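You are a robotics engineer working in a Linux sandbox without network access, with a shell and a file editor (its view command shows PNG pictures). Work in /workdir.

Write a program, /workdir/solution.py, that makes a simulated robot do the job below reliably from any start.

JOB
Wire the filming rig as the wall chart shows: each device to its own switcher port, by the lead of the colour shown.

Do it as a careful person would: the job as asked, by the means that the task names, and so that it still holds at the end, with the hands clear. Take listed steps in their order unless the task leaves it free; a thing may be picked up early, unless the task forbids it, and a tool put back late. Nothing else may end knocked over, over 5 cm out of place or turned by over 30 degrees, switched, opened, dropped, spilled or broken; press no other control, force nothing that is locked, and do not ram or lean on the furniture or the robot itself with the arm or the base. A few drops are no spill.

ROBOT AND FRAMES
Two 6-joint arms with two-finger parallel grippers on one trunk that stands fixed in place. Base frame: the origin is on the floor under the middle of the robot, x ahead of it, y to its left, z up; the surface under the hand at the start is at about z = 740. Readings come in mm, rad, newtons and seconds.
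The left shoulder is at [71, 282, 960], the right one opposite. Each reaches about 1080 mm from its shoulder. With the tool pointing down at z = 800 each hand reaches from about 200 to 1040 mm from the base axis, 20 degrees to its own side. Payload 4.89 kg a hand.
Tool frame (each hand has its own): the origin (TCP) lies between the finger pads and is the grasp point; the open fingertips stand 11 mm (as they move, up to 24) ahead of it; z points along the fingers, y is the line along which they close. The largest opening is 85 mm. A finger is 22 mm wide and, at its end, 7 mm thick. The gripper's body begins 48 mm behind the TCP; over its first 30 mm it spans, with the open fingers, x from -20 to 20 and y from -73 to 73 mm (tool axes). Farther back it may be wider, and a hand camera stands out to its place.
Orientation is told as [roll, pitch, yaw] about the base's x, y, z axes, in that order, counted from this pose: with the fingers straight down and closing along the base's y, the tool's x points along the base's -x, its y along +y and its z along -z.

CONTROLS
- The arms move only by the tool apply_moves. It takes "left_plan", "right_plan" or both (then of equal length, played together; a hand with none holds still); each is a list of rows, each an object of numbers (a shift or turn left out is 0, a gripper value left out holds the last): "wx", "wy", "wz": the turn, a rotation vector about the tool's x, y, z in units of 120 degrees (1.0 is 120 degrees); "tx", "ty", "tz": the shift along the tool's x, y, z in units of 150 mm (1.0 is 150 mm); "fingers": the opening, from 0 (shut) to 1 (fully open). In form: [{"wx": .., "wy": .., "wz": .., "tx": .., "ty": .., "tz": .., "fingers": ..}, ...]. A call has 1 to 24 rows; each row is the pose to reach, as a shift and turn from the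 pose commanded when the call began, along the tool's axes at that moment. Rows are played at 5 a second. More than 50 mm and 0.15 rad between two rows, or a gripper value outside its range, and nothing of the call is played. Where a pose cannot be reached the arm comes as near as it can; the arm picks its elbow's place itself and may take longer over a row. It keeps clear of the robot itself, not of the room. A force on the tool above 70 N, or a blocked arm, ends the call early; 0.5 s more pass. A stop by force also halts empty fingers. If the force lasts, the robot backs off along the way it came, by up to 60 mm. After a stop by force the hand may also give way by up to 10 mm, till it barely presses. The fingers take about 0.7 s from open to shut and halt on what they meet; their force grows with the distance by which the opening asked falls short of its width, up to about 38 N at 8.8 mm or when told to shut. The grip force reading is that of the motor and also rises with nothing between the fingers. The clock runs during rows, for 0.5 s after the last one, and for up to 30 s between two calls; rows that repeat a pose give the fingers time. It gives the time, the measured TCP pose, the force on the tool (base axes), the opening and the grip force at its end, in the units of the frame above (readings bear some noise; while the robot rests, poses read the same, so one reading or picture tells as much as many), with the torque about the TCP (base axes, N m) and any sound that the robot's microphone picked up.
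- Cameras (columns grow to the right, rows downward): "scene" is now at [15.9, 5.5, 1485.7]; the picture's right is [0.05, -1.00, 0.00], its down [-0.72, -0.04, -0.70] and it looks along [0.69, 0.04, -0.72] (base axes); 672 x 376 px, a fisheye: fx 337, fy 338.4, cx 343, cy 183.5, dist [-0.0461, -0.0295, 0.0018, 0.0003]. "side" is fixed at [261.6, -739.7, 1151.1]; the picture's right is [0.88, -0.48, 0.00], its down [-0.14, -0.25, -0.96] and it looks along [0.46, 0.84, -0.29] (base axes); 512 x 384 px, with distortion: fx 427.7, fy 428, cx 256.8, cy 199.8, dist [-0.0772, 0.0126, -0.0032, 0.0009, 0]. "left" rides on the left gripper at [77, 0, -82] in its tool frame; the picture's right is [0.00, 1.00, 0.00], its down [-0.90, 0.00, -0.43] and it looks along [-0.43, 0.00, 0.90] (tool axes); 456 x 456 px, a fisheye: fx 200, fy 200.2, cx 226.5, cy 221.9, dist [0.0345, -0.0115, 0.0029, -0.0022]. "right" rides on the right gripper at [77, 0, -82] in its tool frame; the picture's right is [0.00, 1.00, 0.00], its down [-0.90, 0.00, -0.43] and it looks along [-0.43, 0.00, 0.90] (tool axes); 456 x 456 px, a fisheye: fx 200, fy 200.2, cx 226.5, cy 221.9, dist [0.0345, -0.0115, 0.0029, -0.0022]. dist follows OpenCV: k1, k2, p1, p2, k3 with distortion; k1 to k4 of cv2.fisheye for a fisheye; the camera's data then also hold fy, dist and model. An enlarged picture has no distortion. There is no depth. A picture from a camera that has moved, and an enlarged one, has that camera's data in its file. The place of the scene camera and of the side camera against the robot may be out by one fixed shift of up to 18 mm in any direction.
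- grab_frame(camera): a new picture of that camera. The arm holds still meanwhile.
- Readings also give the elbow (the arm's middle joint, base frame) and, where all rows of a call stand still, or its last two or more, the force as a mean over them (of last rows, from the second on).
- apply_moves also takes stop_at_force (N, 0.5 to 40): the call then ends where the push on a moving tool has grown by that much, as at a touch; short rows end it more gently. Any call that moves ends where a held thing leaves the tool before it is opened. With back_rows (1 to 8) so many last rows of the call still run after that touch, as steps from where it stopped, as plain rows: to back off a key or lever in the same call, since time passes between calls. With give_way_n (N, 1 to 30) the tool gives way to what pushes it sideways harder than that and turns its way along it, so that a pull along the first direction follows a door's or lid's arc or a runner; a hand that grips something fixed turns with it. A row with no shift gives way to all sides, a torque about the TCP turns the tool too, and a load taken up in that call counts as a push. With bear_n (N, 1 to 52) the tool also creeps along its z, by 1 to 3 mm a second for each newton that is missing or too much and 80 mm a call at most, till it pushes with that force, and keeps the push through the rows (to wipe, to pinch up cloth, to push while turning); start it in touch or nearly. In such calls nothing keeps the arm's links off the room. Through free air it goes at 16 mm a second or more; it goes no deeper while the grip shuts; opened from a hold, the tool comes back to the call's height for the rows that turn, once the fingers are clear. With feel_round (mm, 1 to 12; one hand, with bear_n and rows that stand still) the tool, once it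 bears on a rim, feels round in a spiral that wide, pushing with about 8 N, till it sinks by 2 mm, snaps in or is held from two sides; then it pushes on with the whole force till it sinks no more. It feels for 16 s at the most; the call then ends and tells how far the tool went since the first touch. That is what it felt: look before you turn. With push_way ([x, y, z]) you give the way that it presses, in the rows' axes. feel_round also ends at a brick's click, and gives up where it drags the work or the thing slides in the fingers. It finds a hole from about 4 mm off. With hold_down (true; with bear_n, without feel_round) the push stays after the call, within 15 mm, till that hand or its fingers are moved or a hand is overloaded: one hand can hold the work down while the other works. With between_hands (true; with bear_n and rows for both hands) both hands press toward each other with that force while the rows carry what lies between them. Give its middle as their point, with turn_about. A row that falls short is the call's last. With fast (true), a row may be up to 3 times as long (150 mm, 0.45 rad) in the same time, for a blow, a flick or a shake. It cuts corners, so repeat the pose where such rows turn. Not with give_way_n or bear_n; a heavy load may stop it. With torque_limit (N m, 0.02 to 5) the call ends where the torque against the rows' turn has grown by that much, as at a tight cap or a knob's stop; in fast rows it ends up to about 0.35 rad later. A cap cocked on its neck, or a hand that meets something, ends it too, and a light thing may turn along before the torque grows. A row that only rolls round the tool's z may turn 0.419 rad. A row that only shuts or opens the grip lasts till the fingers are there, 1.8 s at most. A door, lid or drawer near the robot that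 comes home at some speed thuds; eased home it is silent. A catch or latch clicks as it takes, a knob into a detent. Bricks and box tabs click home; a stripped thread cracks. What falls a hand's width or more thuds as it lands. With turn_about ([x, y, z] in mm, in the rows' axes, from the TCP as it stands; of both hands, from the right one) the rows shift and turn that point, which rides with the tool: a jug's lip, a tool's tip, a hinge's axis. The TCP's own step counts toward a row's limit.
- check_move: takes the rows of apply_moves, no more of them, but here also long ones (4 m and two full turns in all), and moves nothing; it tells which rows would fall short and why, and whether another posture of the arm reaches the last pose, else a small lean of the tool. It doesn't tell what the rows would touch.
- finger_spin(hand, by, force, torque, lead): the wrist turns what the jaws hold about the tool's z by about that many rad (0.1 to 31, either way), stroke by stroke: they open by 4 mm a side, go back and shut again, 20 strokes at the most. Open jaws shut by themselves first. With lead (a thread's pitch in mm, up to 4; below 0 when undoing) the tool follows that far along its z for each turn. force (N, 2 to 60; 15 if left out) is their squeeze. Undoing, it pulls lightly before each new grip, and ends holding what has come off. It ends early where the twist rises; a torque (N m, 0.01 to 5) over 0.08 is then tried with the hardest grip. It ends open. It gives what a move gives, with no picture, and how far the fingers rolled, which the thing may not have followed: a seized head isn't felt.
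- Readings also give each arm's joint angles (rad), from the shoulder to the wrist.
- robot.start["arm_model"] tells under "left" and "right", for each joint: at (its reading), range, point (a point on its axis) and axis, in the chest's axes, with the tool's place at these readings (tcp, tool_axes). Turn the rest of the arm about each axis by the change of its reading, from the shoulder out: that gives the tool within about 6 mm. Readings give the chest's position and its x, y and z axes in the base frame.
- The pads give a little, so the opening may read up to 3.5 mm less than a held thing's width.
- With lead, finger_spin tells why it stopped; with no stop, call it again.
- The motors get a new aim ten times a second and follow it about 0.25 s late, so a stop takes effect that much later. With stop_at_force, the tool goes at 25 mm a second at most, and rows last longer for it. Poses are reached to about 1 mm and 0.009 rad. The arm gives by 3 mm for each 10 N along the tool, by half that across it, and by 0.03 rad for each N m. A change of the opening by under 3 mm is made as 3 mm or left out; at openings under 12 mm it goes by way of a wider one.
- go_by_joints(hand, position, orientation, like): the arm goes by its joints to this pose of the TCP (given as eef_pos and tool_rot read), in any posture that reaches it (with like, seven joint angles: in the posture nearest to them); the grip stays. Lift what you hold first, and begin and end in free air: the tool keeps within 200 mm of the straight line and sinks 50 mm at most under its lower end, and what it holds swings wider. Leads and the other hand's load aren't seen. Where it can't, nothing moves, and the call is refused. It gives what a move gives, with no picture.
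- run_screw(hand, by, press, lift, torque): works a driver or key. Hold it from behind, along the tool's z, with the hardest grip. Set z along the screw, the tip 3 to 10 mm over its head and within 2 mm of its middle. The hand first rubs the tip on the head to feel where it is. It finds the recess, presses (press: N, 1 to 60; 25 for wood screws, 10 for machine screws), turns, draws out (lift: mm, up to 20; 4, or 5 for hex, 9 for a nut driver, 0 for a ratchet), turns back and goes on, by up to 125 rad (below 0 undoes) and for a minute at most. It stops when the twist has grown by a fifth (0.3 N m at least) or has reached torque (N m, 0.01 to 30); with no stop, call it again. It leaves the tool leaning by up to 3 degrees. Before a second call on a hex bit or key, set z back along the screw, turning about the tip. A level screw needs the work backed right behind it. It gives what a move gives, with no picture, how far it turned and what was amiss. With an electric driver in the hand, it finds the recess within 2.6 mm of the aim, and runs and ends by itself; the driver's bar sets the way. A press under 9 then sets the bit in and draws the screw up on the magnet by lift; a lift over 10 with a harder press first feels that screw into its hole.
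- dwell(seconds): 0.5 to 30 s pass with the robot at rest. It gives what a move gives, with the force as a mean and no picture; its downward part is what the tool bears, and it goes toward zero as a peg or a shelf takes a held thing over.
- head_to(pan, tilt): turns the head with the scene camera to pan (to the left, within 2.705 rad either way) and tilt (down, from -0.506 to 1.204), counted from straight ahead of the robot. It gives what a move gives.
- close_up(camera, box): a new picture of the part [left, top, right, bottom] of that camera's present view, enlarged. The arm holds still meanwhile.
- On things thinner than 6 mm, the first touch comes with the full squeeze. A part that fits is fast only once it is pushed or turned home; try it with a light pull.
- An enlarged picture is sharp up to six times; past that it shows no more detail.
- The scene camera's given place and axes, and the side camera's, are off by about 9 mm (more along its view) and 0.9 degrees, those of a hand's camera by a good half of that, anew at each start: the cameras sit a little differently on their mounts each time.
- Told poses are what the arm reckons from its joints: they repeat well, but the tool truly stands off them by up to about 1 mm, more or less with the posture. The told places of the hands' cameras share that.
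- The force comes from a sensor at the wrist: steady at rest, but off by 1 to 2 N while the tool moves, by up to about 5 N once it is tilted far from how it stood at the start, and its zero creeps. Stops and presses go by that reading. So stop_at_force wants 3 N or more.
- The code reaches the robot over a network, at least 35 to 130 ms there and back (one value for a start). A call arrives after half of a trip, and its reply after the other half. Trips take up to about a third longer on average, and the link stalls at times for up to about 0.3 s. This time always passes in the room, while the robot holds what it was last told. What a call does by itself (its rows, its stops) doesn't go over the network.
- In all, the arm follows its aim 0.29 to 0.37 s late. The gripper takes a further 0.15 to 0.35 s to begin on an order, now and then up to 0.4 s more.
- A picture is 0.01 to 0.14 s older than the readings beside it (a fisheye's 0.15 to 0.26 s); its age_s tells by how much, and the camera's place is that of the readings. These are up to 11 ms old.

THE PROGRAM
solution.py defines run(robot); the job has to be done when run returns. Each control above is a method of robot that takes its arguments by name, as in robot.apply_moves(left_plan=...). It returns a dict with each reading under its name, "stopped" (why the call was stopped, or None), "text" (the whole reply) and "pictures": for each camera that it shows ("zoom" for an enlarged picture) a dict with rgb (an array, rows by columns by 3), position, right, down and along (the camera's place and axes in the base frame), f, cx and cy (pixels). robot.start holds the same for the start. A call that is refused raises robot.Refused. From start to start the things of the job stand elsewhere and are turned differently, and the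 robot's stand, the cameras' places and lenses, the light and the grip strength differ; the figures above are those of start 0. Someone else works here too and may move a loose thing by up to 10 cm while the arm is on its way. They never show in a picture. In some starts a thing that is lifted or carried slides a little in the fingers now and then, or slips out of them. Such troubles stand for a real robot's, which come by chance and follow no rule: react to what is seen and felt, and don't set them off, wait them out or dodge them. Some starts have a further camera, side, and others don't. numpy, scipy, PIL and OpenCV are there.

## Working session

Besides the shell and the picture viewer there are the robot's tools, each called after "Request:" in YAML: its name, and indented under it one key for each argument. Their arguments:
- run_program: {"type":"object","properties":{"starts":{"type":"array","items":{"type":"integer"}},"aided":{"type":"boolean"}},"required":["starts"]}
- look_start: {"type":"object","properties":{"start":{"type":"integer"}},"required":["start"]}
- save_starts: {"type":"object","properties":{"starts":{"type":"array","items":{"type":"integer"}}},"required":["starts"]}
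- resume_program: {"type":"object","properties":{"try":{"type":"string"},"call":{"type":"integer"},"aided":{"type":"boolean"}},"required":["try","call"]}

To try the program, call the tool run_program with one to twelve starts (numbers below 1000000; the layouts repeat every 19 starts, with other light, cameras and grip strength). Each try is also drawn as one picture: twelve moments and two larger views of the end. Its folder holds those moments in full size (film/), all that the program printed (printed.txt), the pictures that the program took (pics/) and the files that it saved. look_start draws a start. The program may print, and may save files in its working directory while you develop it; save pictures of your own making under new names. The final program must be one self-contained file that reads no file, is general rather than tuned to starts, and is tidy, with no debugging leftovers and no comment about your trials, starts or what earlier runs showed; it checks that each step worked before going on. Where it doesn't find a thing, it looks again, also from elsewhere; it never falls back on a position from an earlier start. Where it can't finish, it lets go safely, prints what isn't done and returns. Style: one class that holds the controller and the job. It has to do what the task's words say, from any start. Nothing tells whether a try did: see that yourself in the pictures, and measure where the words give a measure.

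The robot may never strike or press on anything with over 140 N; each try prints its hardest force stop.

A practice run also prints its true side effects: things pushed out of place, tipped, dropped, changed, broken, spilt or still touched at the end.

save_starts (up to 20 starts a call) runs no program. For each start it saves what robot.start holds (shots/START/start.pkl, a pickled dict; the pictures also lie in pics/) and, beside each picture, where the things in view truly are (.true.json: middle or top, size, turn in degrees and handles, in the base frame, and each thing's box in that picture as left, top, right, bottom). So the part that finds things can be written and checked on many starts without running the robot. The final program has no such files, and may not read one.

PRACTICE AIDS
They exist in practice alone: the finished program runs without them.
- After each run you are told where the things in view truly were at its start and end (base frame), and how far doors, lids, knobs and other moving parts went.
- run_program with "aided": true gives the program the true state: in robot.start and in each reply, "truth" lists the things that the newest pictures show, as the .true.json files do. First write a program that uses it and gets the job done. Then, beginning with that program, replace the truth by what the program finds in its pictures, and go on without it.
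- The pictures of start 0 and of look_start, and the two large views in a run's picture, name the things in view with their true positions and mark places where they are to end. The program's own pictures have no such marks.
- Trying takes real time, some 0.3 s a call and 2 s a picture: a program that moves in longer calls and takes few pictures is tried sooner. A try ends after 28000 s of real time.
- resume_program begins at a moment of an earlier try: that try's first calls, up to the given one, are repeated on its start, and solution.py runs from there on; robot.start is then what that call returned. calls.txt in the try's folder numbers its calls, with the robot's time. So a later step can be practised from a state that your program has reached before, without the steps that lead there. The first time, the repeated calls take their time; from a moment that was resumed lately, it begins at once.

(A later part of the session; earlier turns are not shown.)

View /workdir/v/f3.png

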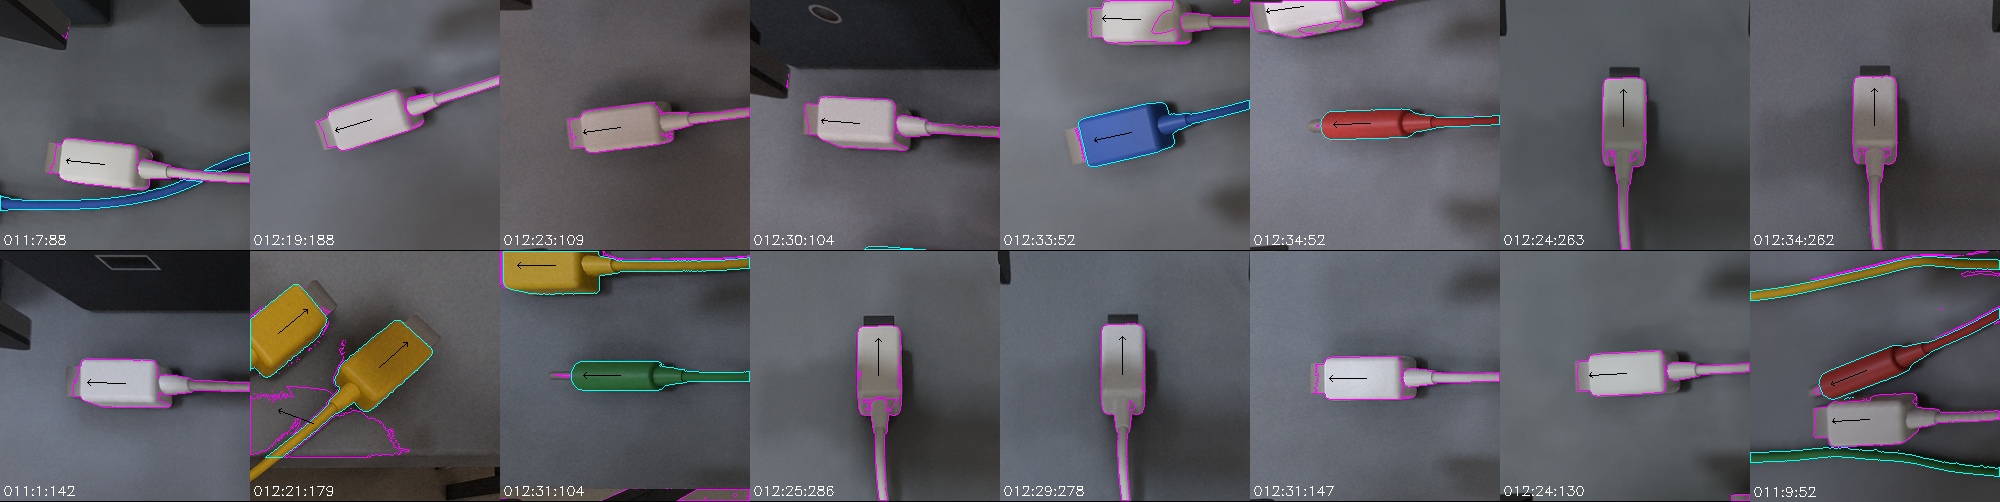

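```bash
cd /workdir && wc -l src/*.py && cat src/a_head.py
```

```text
  253 src/a_head.py
  182 src/b_plugs.py
  226 src/c_class.py
  274 src/d_skills.py
  130 src/e_job.py
    4 src/x_exp.py
   44 src/z_dev.py
 1113 total
"""Wire the filming rig as its wall chart shows.

The leads are first lifted off the bench, topmost first, and laid side by side on the side
table, so that no wired lead comes to lie over a loose one. Then they are fetched and plugged
in one by one. Every plug is aimed with the hand's camera and pushed until it snaps home.
Last, every port is looked at once more.

Lengths are in mm. The rig's frame has its origin on the bench under the switcher's middle
port, x into the devices, y to the left and z up. A pose is [x, y, z, roll, pitch, yaw].
"""
from collections import namedtuple
from contextlib import suppress

import cv2
import numpy as np
from scipy import ndimage
from scipy.optimize import least_squares, minimize
from scipy.spatial.transform import Rotation

HANDS = ("left", "right")
COLOURS = ("red", "blue", "green", "white", "yellow")
# A colour's hue, how far it may stray, and its least saturation.
HUES = {"red": (1, 13, 0.4), "blue": (222, 20, 0.42), "green": (127, 30, 0.27), "yellow": (46, 13, 0.42)}

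# A connector: whether it is round, its port's rim (width, height), its plug's width and tip length.
Kind = namedtuple("Kind", "round rim width tip")
KINDS = (
    Kind(True, (7.2, 7.2), 12.0, 10.0),
    Kind(True, (5.2, 5.2), 12.0, 14.0),
    Kind(False, (15.9, 6.3), 20.0, 9.0),
    Kind(False, (13.9, 6.3), 17.0, 9.0),
)
BODY, THICK, SLEEVE, CORD = 30.0, 12.0, 10.0, 4.5
PORT_HEIGHT, PORT_PITCH = 32.0, 44.0
BUTTON_SETBACK, BUTTON_HEIGHT = 59.0, 61.0
SURFACE = 740.0
BENCH_FRONT, BENCH_RIGHT, BENCH_LEFT = -304.0, -452.0, 368.0

TOOL_DOWN = np.diag([-1.0, 1.0, -1.0])
FULL_OPENING, FINGER_WIDTH = 85.0, 22.0
ROW_SHIFT, ROW_TURN, MAX_ROWS = 40.0, 0.14, 24
ARM_BASES = {"left": (60.0, 420.0), "right": (60.0, -420.0)}
WRIST_LENGTH, ARM_REACH = 242.0, 885.0
LEAN, WIDEST_YAW = 0.21, 2.1
STIFFNESS_AHEAD, STIFFNESS_ASIDE, FIRMEST_PUSH = 3.1, 6.7, 54.0
LANES = (-140.0, -200.0, -260.0, -320.0, -380.0)
LANE_START, LANE_END, HANGING = 460.0, 980.0, 555.0
HANDOVER = (-200.0, 60.0)

# A picture without distortion; the columns of axes are its right, down and along.
View = namedtuple("View", "rgb origin axes focal centre")
Port = namedtuple("Port", "place kind")
# The leads seen from above: a mask for each colour over a level grid of points, and the camera's place.
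Survey = namedtuple("Survey", "masks points step eye")
# The middle of a plug's body and the direction in which its tip points.
Plug = namedtuple("Plug", "place heading")
# How a hand holds a plug: the TCP's offset from it, the tool's lean and twist against it, the table's
# height as felt, and whether the plug sits squarely enough to be plugged in.
Hold = namedtuple("Hold", "hand offset lean twist table square")


class Setback(Exception):
    """A step did not work."""


def vec(*values):
    return np.array(values, float)


def turn(roll=0.0, pitch=0.0, yaw=0.0):
    return Rotation.from_euler("xyz", [roll, pitch, yaw]).as_matrix()


def wrapped(angle):
    return (angle + np.pi) % (2 * np.pi) - np.pi


def tool_axes(pose):
    return turn(*pose[3:]) @ TOOL_DOWN


def tool_pose(place, axes):
    return np.r_[place, Rotation.from_matrix(axes @ TOOL_DOWN).as_euler("xyz")]


def raised(pose, x=0.0, y=0.0, z=0.0):
    return pose + vec(x, y, z, 0, 0, 0)


def project(view, points):
    local = (np.asarray(points, float) - view.origin) @ view.axes
    return view.centre + view.focal * local[..., :2] / local[..., 2:]


def back_project(view, pixel, axis, level):
    """The point seen at a pixel whose coordinate on the given axis is level."""
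    ray = view.axes @ np.r_[(pixel - view.centre) / view.focal, 1.0]
    return view.origin + ray * (level - view.origin[axis]) / ray[axis]


def remounted(view, mount):
    """The view with its camera shifted and turned on its mount."""
    return view._replace(origin=view.origin + view.axes @ mount[:3],
                         axes=view.axes @ Rotation.from_rotvec(mount[3:]).as_matrix())


def grid(xs, ys, zs):
    """Points of a plane; one coordinate is a number, the other two run down and across."""
    lines = [np.atleast_1d(np.asarray(v, float)) for v in (xs, ys, zs)]
    points = np.stack(np.meshgrid(*lines, indexing="ij"), -1)
    return points[0].swapaxes(0, 1) if len(lines[0]) == 1 else points[:, :, 0]


def resample(view, points):
    """The picture's colours at a grid of points, and which of the points it shows."""
    pixels = project(view, points).astype(np.float32)
    shown = ((pixels >= 0) & (pixels <= vec(*view.rgb.shape[1::-1]) - 1)).all(-1)
    return cv2.remap(view.rgb, pixels, None, cv2.INTER_CUBIC, borderMode=cv2.BORDER_REPLICATE), shown


def corners(xs, ys, zs):
    return np.array([(x, y, z) for x in xs for y in ys for z in zs], float)


def goldenness(rgb):
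    """A measure that is higher for yellow than for wood, in light as in shade."""
    hue, saturation, _ = cv2.split(cv2.cvtColor(rgb.astype(np.float32), cv2.COLOR_RGB2HSV))
    return hue + 30 * saturation


def hue_masks(rgb, wood=46):
    hue, saturation, value = cv2.split(cv2.cvtColor(rgb.astype(np.float32), cv2.COLOR_RGB2HSV))
    masks = {name: (abs((hue - middle + 180) % 360 - 180) < span) & (saturation > least) & (value > 28)
             for name, (middle, span, least) in HUES.items()}
    return dict(masks, yellow=masks["yellow"] & (goldenness(rgb) > wood + 8))


def find_switcher(view):
    """Place and yaw of the switcher's middle port from its row of buttons, or None."""
    step = 2.0
    points = grid(np.arange(550, 1150, step), np.arange(-450, 550, step), BUTTON_HEIGHT)
    rgb, _ = resample(view, points)
    bright = np.log(rgb.max(2).astype(np.float32) + 20)
    offsets = grid(np.arange(-30, 31, step), np.arange(-112, 113, step), 0)
    best = (0.6, None)
    for yaw in np.radians(np.arange(-20, 21, 2)):
        x, y, _ = np.moveaxis(offsets @ turn(yaw=yaw), -1, 0)
        buttons = (abs(x) < 9) & (abs((y + PORT_PITCH / 2) % PORT_PITCH - PORT_PITCH / 2) < 11)
        scores = cv2.matchTemplate(bright, buttons.astype(np.float32), cv2.TM_CCOEFF_NORMED)
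        row, column = np.unravel_index(scores.argmax(), scores.shape)
        if scores.max() > best[0]:
            middle = points[row + offsets.shape[0] // 2, column + offsets.shape[1] // 2]
            best = (scores.max(), (middle - turn(yaw=yaw) @ vec(BUTTON_SETBACK, 0, BUTTON_HEIGHT), yaw))
    return best[1]


def read_chart(view, wall):
    """The leads' colours in the chart's columns from left to right, or None."""
    rgb, _ = resample(view, grid(wall, np.arange(400, -400, -1.5), np.arange(700, 150, -1.5)))
    bars = {}
    for name, mask in hue_masks(rgb).items():
        _, _, stats, _ = cv2.connectedComponentsWithStats(mask.astype(np.uint8))
        upright = [s for s in stats[1:] if 40 < s[3] < 150 and s[2] < 0.3 * s[3]]
        if not upright:
            return None
        left, top, width, height, _ = max(upright, key=lambda s: s[3])
        bars[name] = (left + width / 2, top + height)
    foot = int(np.median([bottom for _, bottom in bars.values()]))
    grey = rgb.max(2)
    bands, _ = ndimage.label(grey[foot + 3:foot + 45] < 0.5 * np.median(grey[foot - 40:foot]))
    if not bands.any():
        return None
    band = np.nonzero((bands == np.bincount(bands[bands > 0]).argmax()).any(0))[0]
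    columns = {int(np.floor(len(COLOURS) * (x - band[0]) / len(band))): name for name, (x, _) in bars.items()}
    order = [columns.get(index, "white") for index in range(len(COLOURS))]
    return order if sorted(order) == sorted(COLOURS) else None


def match_rims(view, depth, ys, zs, kinds, step):
    """How well a port's rim fits at each point of a stretch of front face, for each kind."""
    pad = int(10 / step)
    points = grid(depth, np.arange(ys[0] / step - pad, ys[1] / step + pad) * step,
                  np.arange(zs[0] / step - pad, zs[1] / step + pad) * step)
    rgb, _ = resample(view, points)
    grey = cv2.GaussianBlur(rgb.min(2).astype(np.float32), (0, 0), 0.8)
    ridges = cv2.morphologyEx(grey, cv2.MORPH_TOPHAT, np.ones((int(1.8 / step) | 1,) * 2))
    spread = max(0.3, 1.1 * np.linalg.norm(points.mean((0, 1)) - view.origin) / view.focal)
    scores = []
    for kind in kinds:
        half = np.array(kind.rim) / 2
        across, down = ((half + 1.8) / step).astype(int)
        y, z = np.meshgrid(np.arange(-across, across + 1) * step, np.arange(-down, down + 1) * step)
        off = np.hypot(y, z) - half[0] if kind.round else np.maximum(abs(y) - half[0], abs(z) - half[1])
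        outline = np.exp(-0.5 * (off / spread) ** 2).astype(np.float32)
        window = ridges[pad - down:len(ridges) - pad + down, pad - across:ridges.shape[1] - pad + across]
        scores.append(cv2.matchTemplate(window, outline, cv2.TM_CCOEFF_NORMED))
    return np.array(scores), points[pad:-pad, pad:-pad]


def scan_ports(view, ys, depths):
    """The ports on a stretch of the front faces, as (score, port)."""
    found = []
    for depth in depths:
        scores, points = match_rims(view, depth, ys, (PORT_HEIGHT - 5, PORT_HEIGHT + 5), KINDS, 0.2)
        peaks = (scores > 0.72) & (scores == ndimage.maximum_filter(scores, (9, 15, 15)))
        for index, row, column in zip(*np.nonzero(peaks)):
            place = back_project(view, project(view, points[row, column]), 2, PORT_HEIGHT)
            found.append((scores[index, row, column], Port(place, KINDS[index])))
    return found


def row_of_ports(found):
    """The best straight row among scored ports, from left to right; lettering does not line up so."""
    found = sorted(found, key=lambda item: -item[0])
    best = (0, [])
    for _, anchor in found[:8]:
        for slope in np.arange(-0.3, 0.31, 0.015):
            total, row = 0, []
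            for score, port in found:
                x, y, _ = port.place - anchor.place
                if abs(x - slope * y) < 6 and all(abs(port.place[1] - p.place[1]) > PORT_PITCH / 2 for p in row):
                    total, row = total + score ** 2, row + [port]
            best = max(best, (total, row), key=lambda item: item[0])
    return sorted(best[1], key=lambda port: -port.place[1])


def spot_port(view, port, reach, least=0.7):
    """The pixel at the middle of a port that lies within reach of where it is expected, or None."""
    x, y, z = port.place
    step = 0.125
    scores, points = match_rims(view, x, (y - reach, y + reach), (z - reach, z + reach), [port.kind], step)
    score = scores[0]
    row, column = np.add(np.unravel_index(score[1:-1, 1:-1].argmax(), np.subtract(score.shape, 2)), 1)
    if score[row, column] < least:
        return None

    def vertex(a, b, c):
        return np.clip(0.5 * (a - c) / min(a - 2 * b + c, -1e-6), -1, 1) * step

    shift = vec(0, vertex(*score[row, column - 1:column + 2]), vertex(*score[row - 1:row + 2, column]))
    return project(view, points[row, column] + shift)


def fit_mount(sightings, guess):
    """A hand camera's error on its mount and a port's place, from sightings (view, pixel) of it."""
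    def misfit(values):
        errors = [project(remounted(view, values[:6]), values[6:]) - pixel for view, pixel in sightings]
        return np.concatenate(errors + [values[:3] / 5, values[3:6] * 100, (values[6:] - guess) / 10])

    values = np.r_[np.zeros(6), guess]
    for loss in ("linear", "soft_l1", "cauchy"):
        values = least_squares(misfit, values, loss=loss, f_scale=3, x_scale=[1, 1, 1, .01, .01, .01, 1, 1, 1]).x
    return values[:6], values[6:]
```

```bash
cd /workdir && cat src/b_plugs.py
```

```text
def disc(radius, step):
    return cv2.getStructuringElement(cv2.MORPH_ELLIPSE, (2 * int(round(radius / step)) + 1,) * 2)


def lead_masks(rgb, step):
    """Where each lead's colour shows. White is grey and brighter than the table, or than the shade it lies in."""
    def table(values, percentile=50):
        stride = int(round(4 / step))
        return cv2.resize(ndimage.percentile_filter(values[::stride, ::stride], percentile, 19), values.shape[::-1])

    low, high = rgb.min(2).astype(np.float32), rgb.max(2).astype(np.float32)
    smooth = cv2.GaussianBlur(rgb.astype(np.float32), (0, 0), 0.5 / step) + 3
    warmth = np.log(smooth[..., 0] / smooth[..., 2])
    wooden = table(warmth) > 0.2
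    masks = hue_masks(rgb, np.where(wooden, table(goldenness(rgb)), 42))
    fringes = cv2.dilate(np.any(list(masks.values()), 0).astype(np.uint8), disc(2.5, step)) > 0
    lit = np.maximum(table(low, 65), 0.8 * np.median(low))
    shade = np.maximum(cv2.morphologyEx(smooth.min(2), cv2.MORPH_OPEN, disc(13, step)), 0.5 * lit)
    shaded = (shade < 0.87 * lit) & (low > 1.25 * shade) & (wooden | (warmth > table(warmth) + 0.12)) & ~fringes
    return dict(masks, white=((low > 1.3 * lit) | shaded) & (low > 0.77 * high))


def plug_parts(kind):
    """Corner points of a plug's body, its sleeve and the start of its cord; x runs to the tip."""
    angles = np.radians(np.arange(15, 360, 30))
    circle = np.column_stack([np.cos(angles), np.sin(angles)])
    section = circle * THICK / 2
    if not kind.round:
        section = circle * 1.5 + np.sign(circle) * vec(kind.width / 2 - 1.5, THICK / 2 - 1.5)
    end, tail = BODY / 2, BODY / 2 + SLEEVE
    parts = (((end - 0.3, section), (0.3 - end, section)), ((-end, circle * 4.2), (-tail, circle * 3)),
             ((-tail, circle * CORD / 2), (-tail - 8, circle * CORD / 2)))
    return [np.array([(x, y, z) for x, ring in part for y, z in ring]) for part in parts]


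def fit_plug(survey, mask, kind, middle):
    """The plug near a pixel whose outline best covers the mask, and how well it does (at most 1)."""
    reach = int(48 / survey.step)
    first = np.maximum(np.array(middle, int) - reach, 0)
    window = mask[first[0]:first[0] + 2 * reach, first[1]:first[1] + 2 * reach].astype(np.float32)
    gain = 2 * cv2.GaussianBlur(window, (0, 0), 1.0) - 1
    corner, parts = survey.points[tuple(first)], plug_parts(kind)

    def outline(values):
        canvas = np.zeros(gain.shape, np.uint8)
        cos, sin = np.cos(values[2] / 20), np.sin(values[2] / 20)
        for part in parts:
            flat = part[:, :2] @ np.array([[cos, sin], [-sin, cos]]) + values[:2] - survey.eye[:2]
            height = survey.eye[2] - corner[2]
            seen = survey.eye[:2] + flat * height / (height - part[:, 2:])
            pixels = np.round((seen - corner[:2])[:, ::-1] / survey.step * 16).astype(np.int32)
            cv2.fillConvexPoly(canvas, cv2.convexHull(pixels), 255, cv2.LINE_AA, 4)
        return canvas

    def loss(values):
        return -float((outline(values) * gain).sum())

    def improve(values, size):
        simplex = values + size * np.vstack([np.zeros(3), np.eye(3)])
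        return minimize(loss, values, method="Nelder-Mead",
                        options=dict(initial_simplex=simplex, xatol=0.08, fatol=np.inf))

    centre = survey.points[tuple(np.array(middle, int))][:2]
    guesses = sorted((np.r_[centre, 20 * heading] for heading in np.radians(np.arange(0, 360, 15))), key=loss)
    reverse = min((guess for guess in guesses if np.cos((guess[2] - guesses[0][2]) / 20) < 0), key=loss)
    best = min((improve(guess, 2.5) for guess in (guesses[0], reverse)), key=lambda fit: fit.fun)
    x, y, heading = best.x
    return Plug(vec(x, y, corner[2]), wrapped(heading / 20)), -best.fun / max(outline(best.x).sum(), 1)


def find_plugs(survey, colour, kind):
    """The plugs of one colour in a survey, from left to right."""
    mask = survey.masks[colour]
    filled = cv2.morphologyEx(mask.astype(np.uint8), cv2.MORPH_CLOSE, disc(3, survey.step))
    cores = cv2.erode(filled, disc(4, survey.step), borderValue=0)
    _, _, stats, middles = cv2.connectedComponentsWithStats(cores)
    blobs = [middle[::-1] for area, middle in zip(stats[1:, 4] * survey.step ** 2, middles[1:]) if 25 < area < 1100]
    fits = sorted((fit_plug(survey, mask, kind, middle) for middle in blobs), key=lambda fit: -fit[1])
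    plugs = []
    for plug, quality in fits:
        if quality > 0.3 and all(np.linalg.norm(plug.place - other.place) > THICK for other in plugs):
            plugs.append(plug)
    return sorted(plugs[:2], key=lambda plug: -plug.place[1])


def plug_edges(kind):
    """Points on the edges that run across a plug as seen from behind and above."""
    share = np.linspace(-1, 1, 10)
    beside_sleeve = np.sign(share) * (1 - abs(share) / 4)
    bevel = 0.25 if kind.round else 0.6
    end, top = BODY / 2 - bevel, THICK / 2 - bevel
    edges = [(-BODY / 2 - SLEEVE, 2.4 * np.sin(share), 2.4 * np.cos(share))]
    for x, z, across in ((end, top, 0.8 * share), (-end, top, 0.8 * share), (-end, -top, beside_sleeve)):
        arc, line = (x, top * np.sin(across), z * np.cos(across)), (x, (kind.width / 2 - 2) * across, z)
        edges.append(arc if kind.round else line)
    return np.vstack([np.column_stack(np.broadcast_arrays(*edge)) for edge in edges])


def tipped(points, pitch):
    """A plug's points with its tail raised about its lower front edge."""
    pivot = vec(BODY / 2, 0, -THICK / 2)
    return (points - pivot) @ turn(pitch=pitch).T + pivot


def gauge_plug(view, place, axes, kind):
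    """By how much a plug lies ahead of an expected place and how far its tail is raised, or None."""
    smooth = cv2.GaussianBlur(np.sqrt(view.rgb.astype(np.float32)), (0, 0), 1.5)
    steps = np.linalg.norm(np.gradient(smooth, axis=0), axis=-1) ** 0.7
    shifts, pitches = np.arange(-12, 8, 0.2), np.radians(np.arange(-15, 25, 0.5))
    edges = np.array([tipped(plug_edges(kind), pitch) for pitch in pitches])
    pixels = project(view, place + (edges[:, None] + shifts[:, None, None] * vec(1, 0, 0)) @ axes.T)
    scores = ndimage.map_coordinates(steps, [pixels[..., 1], pixels[..., 0]], order=1).mean(-1)
    row, column = np.unravel_index(scores.argmax(), scores.shape)
    dbg("  gauge", shifts[column], np.degrees(pitches[row]), scores.max() / np.median(scores))
    return (shifts[column], pitches[row]) if scores.max() > 2.6 * np.median(scores) else None


def pieces(survey, colour):
    """Into how many stretches a lead is cut by what lies over it."""
    joined = cv2.dilate(survey.masks[colour].astype(np.uint8), disc(1, survey.step))
    areas = cv2.connectedComponentsWithStats(joined)[2][1:, 4] * survey.step ** 2
    return int((areas > 350).sum())


def on_table(points):
    x, y = points[..., 0], points[..., 1]
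    return (y > BENCH_LEFT) | ((x > BENCH_FRONT) & (x < -3) & (y > BENCH_RIGHT))


def fingertip(opening):
    """How far the fingertips stand ahead of the TCP; they move on an arc."""
    return np.sqrt(57.15 ** 2 - (opening / 2 - 5.5) ** 2) - 33.15


def holding(hold, place, heading):
    """The tool's pose that brings a held plug to a place and heading."""
    return np.r_[place + turn(yaw=heading) @ hold.offset, 0, -hold.lean, wrapped(heading + hold.twist)]


def finger_offset(opening, lean, back, gap):
    """The TCP's offset from a lying plug when the fingertips are that far back and above the table."""
    up = fingertip(opening) * np.cos(lean) + FINGER_WIDTH / 2 * np.sin(lean) + gap - THICK / 2
    return vec(-back - fingertip(opening) * np.sin(lean), 0, up)


def plan_grasp(survey, colour, kind, plug):
    """Where along a plug the fingers have room, with what margin, and whether nothing else is near."""
    others = np.any([mask for name, mask in survey.masks.items() if name != colour], 0).astype(np.uint8)
    others = cv2.morphologyEx(others, cv2.MORPH_OPEN, disc(1, survey.step))
    bulky = cv2.morphologyEx(others, cv2.MORPH_OPEN, disc(3.6, survey.step)) > 0
    along, across, _ = np.moveaxis((survey.points - plug.place) @ turn(yaw=plug.heading), -1, 0)
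    aside = abs(across) - kind.width / 2
    for margin in (5, 3):
        if (others[(along > -22) & (along < 14) & (aside < margin + 9)] > 0).sum() * survey.step ** 2 < 6:
            return 1.0, margin, True

    def blocked(option):
        back, margin = option
        return bulky[(abs(along + back) < 13) & (aside > margin - 1) & (aside < margin + 9)].sum()

    return *min(((back, margin) for back in (1, 7, -5, 13, 19) for margin in (4, 2)), key=blocked), False


def clear_spot(survey, colour, wish):
    """The place nearest to a wished one where a plug would lie free of the other leads."""
    points = survey.points
    if not points[0, 0, 1] < wish[1] < points[0, -1, 1]:
        return wish
    taken = np.any([mask for name, mask in survey.masks.items() if name != colour], 0).astype(np.uint8)
    taken = (cv2.morphologyEx(taken, cv2.MORPH_OPEN, disc(1, survey.step)) > 0) | ~on_table(points)
    room = ndimage.distance_transform_edt(~taken) * survey.step
    cost = np.linalg.norm(points[..., :2] - wish, axis=-1) + 20 * np.maximum(42 - room, 0)
    cost += 20 * np.maximum(points[..., 0] + 100, 0)
    return points[np.unravel_index(cost.argmin(), cost.shape)][:2]


def hemmed_in(plug):
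    """Whether a plug lies so near the devices that the knuckles would meet them."""
    knuckles = 51 * abs(np.sin(plug.heading)) + 8 * abs(np.cos(plug.heading))
    return plug.place[1] < BENCH_LEFT + 20 and -plug.place[0] < knuckles
```

```bash
cd /workdir && cat src/c_class.py
```

```text
class Rigger:
    """The controller and the job."""

    def __init__(self, robot):
        self.robot = robot
        self.state = robot.start
        self.origin, self.heading = vec(0, 0, SURFACE), np.eye(3)
        self.mount = {name: np.zeros(6) for name in HANDS + ("scene",)}
        self.lens = {name: self.lens_of(name, robot.start) for name in self.mount}
        self.ports = {}
        self.seated = set()
        self.held = None
        self.snapped = False

    # Readings and moves

    def rebase(self, place, yaw):
        self.origin = self.origin + self.heading @ place
        self.heading = self.heading @ turn(yaw=yaw)

    def to_rig(self, point):
        return (np.array(point) - self.origin) @ self.heading

    def pose(self, hand):
        axes = self.heading.T @ turn(*self.state[hand + "_tool_rot"]) @ TOOL_DOWN
        return tool_pose(self.to_rig(self.state[hand + "_eef_pos"]), axes)

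    def force(self, hand):
        return np.array(self.state[hand + "_force"]) @ self.heading

    def opening(self, hand):
        return self.state[hand + "_gripper_width"]

    def play(self, paths, openings=None, **options):
        """Play poses for one or both hands, as steps from where they stand; tells why they stopped."""
        plans = {}
        for hand, path in paths.items():
            start = self.pose(hand)
            axes = tool_axes(start)
            rows = []
            for pose in path:
                shift = (pose[:3] - start[:3]) @ axes / 150
                spin = Rotation.from_matrix(axes.T @ tool_axes(pose)).as_rotvec() / np.radians(120)
                rows.append(dict(zip(("tx", "ty", "tz", "wx", "wy", "wz"), np.r_[shift, spin].tolist())))
                if openings and hand in openings:
                    rows[-1]["fingers"] = float(np.clip(openings[hand] / FULL_OPENING, 0, 1))
            plans[hand + "_plan"] = rows
        try:
            self.state = self.robot.apply_moves(**plans, **options)
        except self.robot.Refused as refusal:
            raise Setback(f"a move was refused: {refusal}") from refusal
        self.snapped |= "snap" in str(self.state.get("heard"))
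        return self.state["stopped"]

    def path(self, hand, waypoints, step):
        poses, last = [], self.pose(hand)
        for pose in waypoints:
            count = max(np.linalg.norm(pose[:3] - last[:3]) / step, np.linalg.norm(pose[3:] - last[3:]) / ROW_TURN)
            poses += list(np.linspace(last, pose, max(int(np.ceil(count)), 1) + 1)[1:])
            last = pose
        return poses

    def move_both(self, routes, step=ROW_SHIFT, rest=0, openings=None, **options):
        """Take hands through their waypoints together and rest for some rows at the end."""
        paths = {hand: self.path(hand, waypoints, step) for hand, waypoints in routes.items()}
        count = max(map(len, paths.values())) + rest
        paths = {hand: path + path[-1:] * (count - len(path)) for hand, path in paths.items()}
        size = int(np.ceil(count / np.ceil(count / MAX_ROWS)))
        for first in range(0, count, size):
            parts = {hand: path[first:first + size] for hand, path in paths.items()}
            stopped = self.play(parts, openings, **options)
            if stopped:
                return stopped
        return None

    def move(self, hand, *waypoints, opening=None, **options):
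        openings = None if opening is None else {hand: opening}
        return self.move_both({hand: waypoints}, openings=openings, **options)

    def grip(self, hand, opening):
        self.play({hand: [self.pose(hand)]}, {hand: opening})
        return self.opening(hand)

    # Pictures

    def lens_of(self, camera, reply):
        """A camera's data, with its place and axes told against what carries it."""
        data = reply["pictures"][camera]
        place, axes = self.carrier(camera)
        view = np.column_stack([data["right"], data["down"], data["along"]])
        return dict(data, place=(data["position"] - place) @ axes, axes=axes.T @ view)

    def carrier(self, camera):
        if camera == "scene":
            return np.zeros(3), np.eye(3)
        return np.array(self.state[camera + "_eef_pos"]), turn(*self.state[camera + "_tool_rot"]) @ TOOL_DOWN

    def zoom(self, camera, points):
        """An enlarged picture that shows the points, with its camera's place as told."""
        lens, mount = self.lens[camera], self.mount[camera]
        place, axes = self.carrier(camera)
        local = ((self.origin + points @ self.heading.T - place) @ axes - lens["place"]) @ lens["axes"]
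        local = Rotation.from_rotvec(-mount[3:]).apply(local - mount[:3])
        radius = np.maximum(np.hypot(local[:, 0], local[:, 1]), 1e-6)
        angle = np.arctan2(radius, local[:, 2])
        angle *= np.polyval(np.r_[lens["dist"][3::-1], 1], angle ** 2)
        pixels = vec(lens["cx"], lens["cy"]) + lens["f"] * local[:, :2] * (angle / radius)[:, None]
        size = vec(*lens["rgb"].shape[1::-1])
        low = np.clip(pixels.min(0) - 3, 0, size - 40)
        high = np.clip(pixels.max(0) + 4, low + 40, size)
        data = self.robot.close_up(camera=camera, box=[int(v) for v in np.r_[low, high]])["pictures"]["zoom"]
        axes = self.heading.T @ np.column_stack([data["right"], data["down"], data["along"]])
        return View(np.ascontiguousarray(data["rgb"]), self.to_rig(data["position"]), axes, data["f"],
                    vec(data["cx"], data["cy"]))

    def look(self, camera, points):
        return remounted(self.zoom(camera, points), self.mount[camera])

    def turn_head(self, pan, tilt):
        self.state = self.robot.head_to(pan=pan, tilt=tilt)
        self.lens["scene"] = self.lens_of("scene", self.robot.grab_frame(camera="scene"))

    # Getting to know the rig

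    def rest_pose(self, hand):
        """A pose beside the bench, clear of the other arm and of the head's view."""
        place = self.to_rig(vec(450, 600 if hand == "left" else -600, SURFACE + 290))
        return np.r_[place, 0, 0, 0]

    def find_rig(self):
        """Find the switcher with the head's camera and read the chart above it."""
        self.move_both({hand: [self.rest_pose(hand)] for hand in HANDS}, openings=dict.fromkeys(HANDS, FULL_OPENING))
        looks = ((0.0, 0.55), (0.25, 0.65), (-0.25, 0.65), (0.0, 0.35))
        for pan, tilt in looks:
            self.turn_head(pan, tilt)
            found = find_switcher(self.look("scene", corners((650, 1050), (-380, 480), (BUTTON_HEIGHT,))))
            if found:
                break
        else:
            raise Setback("the switcher was not found")
        self.rebase(*found)
        wall = 290.0
        for pan, tilt in looks:
            colours = read_chart(self.look("scene", corners((wall,), (-380, 380), (180, 680))), wall)
            if colours:
                return colours
            self.turn_head(pan, tilt - 0.2)
        raise Setback("the chart could not be read")

    def survey_ports(self, colours):
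        """Find all ports and pair each device's with the switcher's, in the chart's order."""
        for back, lean in ((0, 0.5), (25, 0.6), (-15, 0.45)):
            stance = vec(-92 - back, 0, 135, 0, -lean, 0)
            self.move_both({"left": [stance], "right": [raised(stance, y=-300)]}, rest=1)
            row = self.scan("left", (-130, 130), np.arange(-42, 43, 7))
            if len(row) == len(colours):
                break
        else:
            raise Setback("the switcher's ports were not found")
        across = row[0].place - row[-1].place
        self.rebase(np.mean([port.place for port in row], 0) * vec(1, 1, 0), np.arctan2(-across[0], across[1]))
        for back, lean in ((0, 0.5), (25, 0.6), (-15, 0.45)):
            stance = vec(-80 - back, 0, 125, 0, -lean, 0)
            self.move_both({"left": [raised(stance, y=130)], "right": [raised(stance, y=-290)]}, rest=1)
            views = {"left": self.strips("left", (-115, 370)), "right": self.strips("right", (-450, -125))}
            ports = self.ports_in(views, np.arange(-18, 19, 6))
            if len(ports) == 2 * len(colours):
                break
        else:
            raise Setback("not all ports were found")
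        flat = [port for port in ports if not port.kind.round]
        for ys in ((130, -290), (40, -400)):
            targets = self.calibrate({hand: min(flat, key=lambda port: abs(port.place[1] - y))
                                      for hand, y in zip(HANDS, ys)})
            if targets:
                break
        else:
            raise Setback("the hands' cameras could not be calibrated")
        ports = self.ports_in(views, np.mean([port.place[0] for port in targets.values()]) + vec(-6, 0, 6))
        slope, offset = np.polyfit([port.place[1] for port in ports], [port.place[0] for port in ports], 1)
        self.rebase(vec(offset, 0, 0), -np.arctan(slope))
        ports = [Port((port.place - vec(offset, 0, 0)) @ turn(yaw=-np.arctan(slope)), port.kind) for port in ports]
        own = [port for port in ports if abs(port.place[1]) < 2.5 * PORT_PITCH]
        devices = [port for port in ports if abs(port.place[1]) >= 2.5 * PORT_PITCH]
        if len(own) != len(colours) or [port.kind for port in own] != [port.kind for port in devices]:
            raise Setback("the devices' ports do not match the switcher's")
        self.ports = {colour: sorted(pair, key=lambda port: -port.place[1])
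                      for colour, pair in zip(colours, zip(own, devices))}

    def strips(self, hand, ys):
        """Enlarged pictures of a stretch of the front faces, as (view, stretch)."""
        cuts = np.linspace(*ys, int(np.ceil((ys[1] - ys[0]) / 130)) + 1)
        return [(self.zoom(hand, corners((-20, 20), (a - 18, b + 18), (PORT_HEIGHT,))), (a - 3, b + 3))
                for a, b in zip(cuts, cuts[1:])]

    def ports_in(self, views, depths):
        return [port for hand, strips in views.items() for port in row_of_ports(
            [item for view, ys in strips for item in scan_ports(remounted(view, self.mount[hand]), ys, depths)])]

    def scan(self, hand, ys, depths):
        return self.ports_in({hand: self.strips(hand, ys)}, depths)

    def calibrate(self, targets):
        """Measure how each hand's camera sits by looking at a port from all round; gives the ports, or None."""
        stances = ((-75, 0, 35, 0, -0.5, 0), (-75, 0, 70, 0, 0.1, 0), (-65, 40, 50, 0, -0.2, -0.7),
                   (-70, 0, 60, 0.35, -0.2, 0), (-60, 0, 45, 0, 0, 0), (-70, 0, 60, -0.35, -0.2, 0),
                   (-65, -40, 50, 0, -0.2, 0.7), (-110, 0, 55, 0, -0.2, 0))
        views = {hand: [] for hand in targets}
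        for stance in stances:
            self.move_both({hand: [raised(vec(*stance), *port.place)] for hand, port in targets.items()}, rest=2)
            for hand, port in targets.items():
                views[hand].append(self.zoom(hand, port.place + corners((0,), (-36, 36), (-25, 25))))
        placed = {}
        for hand, port in targets.items():
            for reach, least in ((20, 0.6), (8, 0.7), (3, 0.8)):
                pixels = [spot_port(remounted(view, self.mount[hand]), port, reach, least) for view in views[hand]]
                sightings = [(view, pixel) for view, pixel in zip(views[hand], pixels) if pixel is not None]
                if len(sightings) < 5:
                    self.mount[hand] = np.zeros(6)
                    return None
                self.mount[hand], place = fit_mount(sightings, port.place)
                port = placed[hand] = port._replace(place=place)
            dbg("calib", hand, len(sightings), self.mount[hand], place)
        return placed
```

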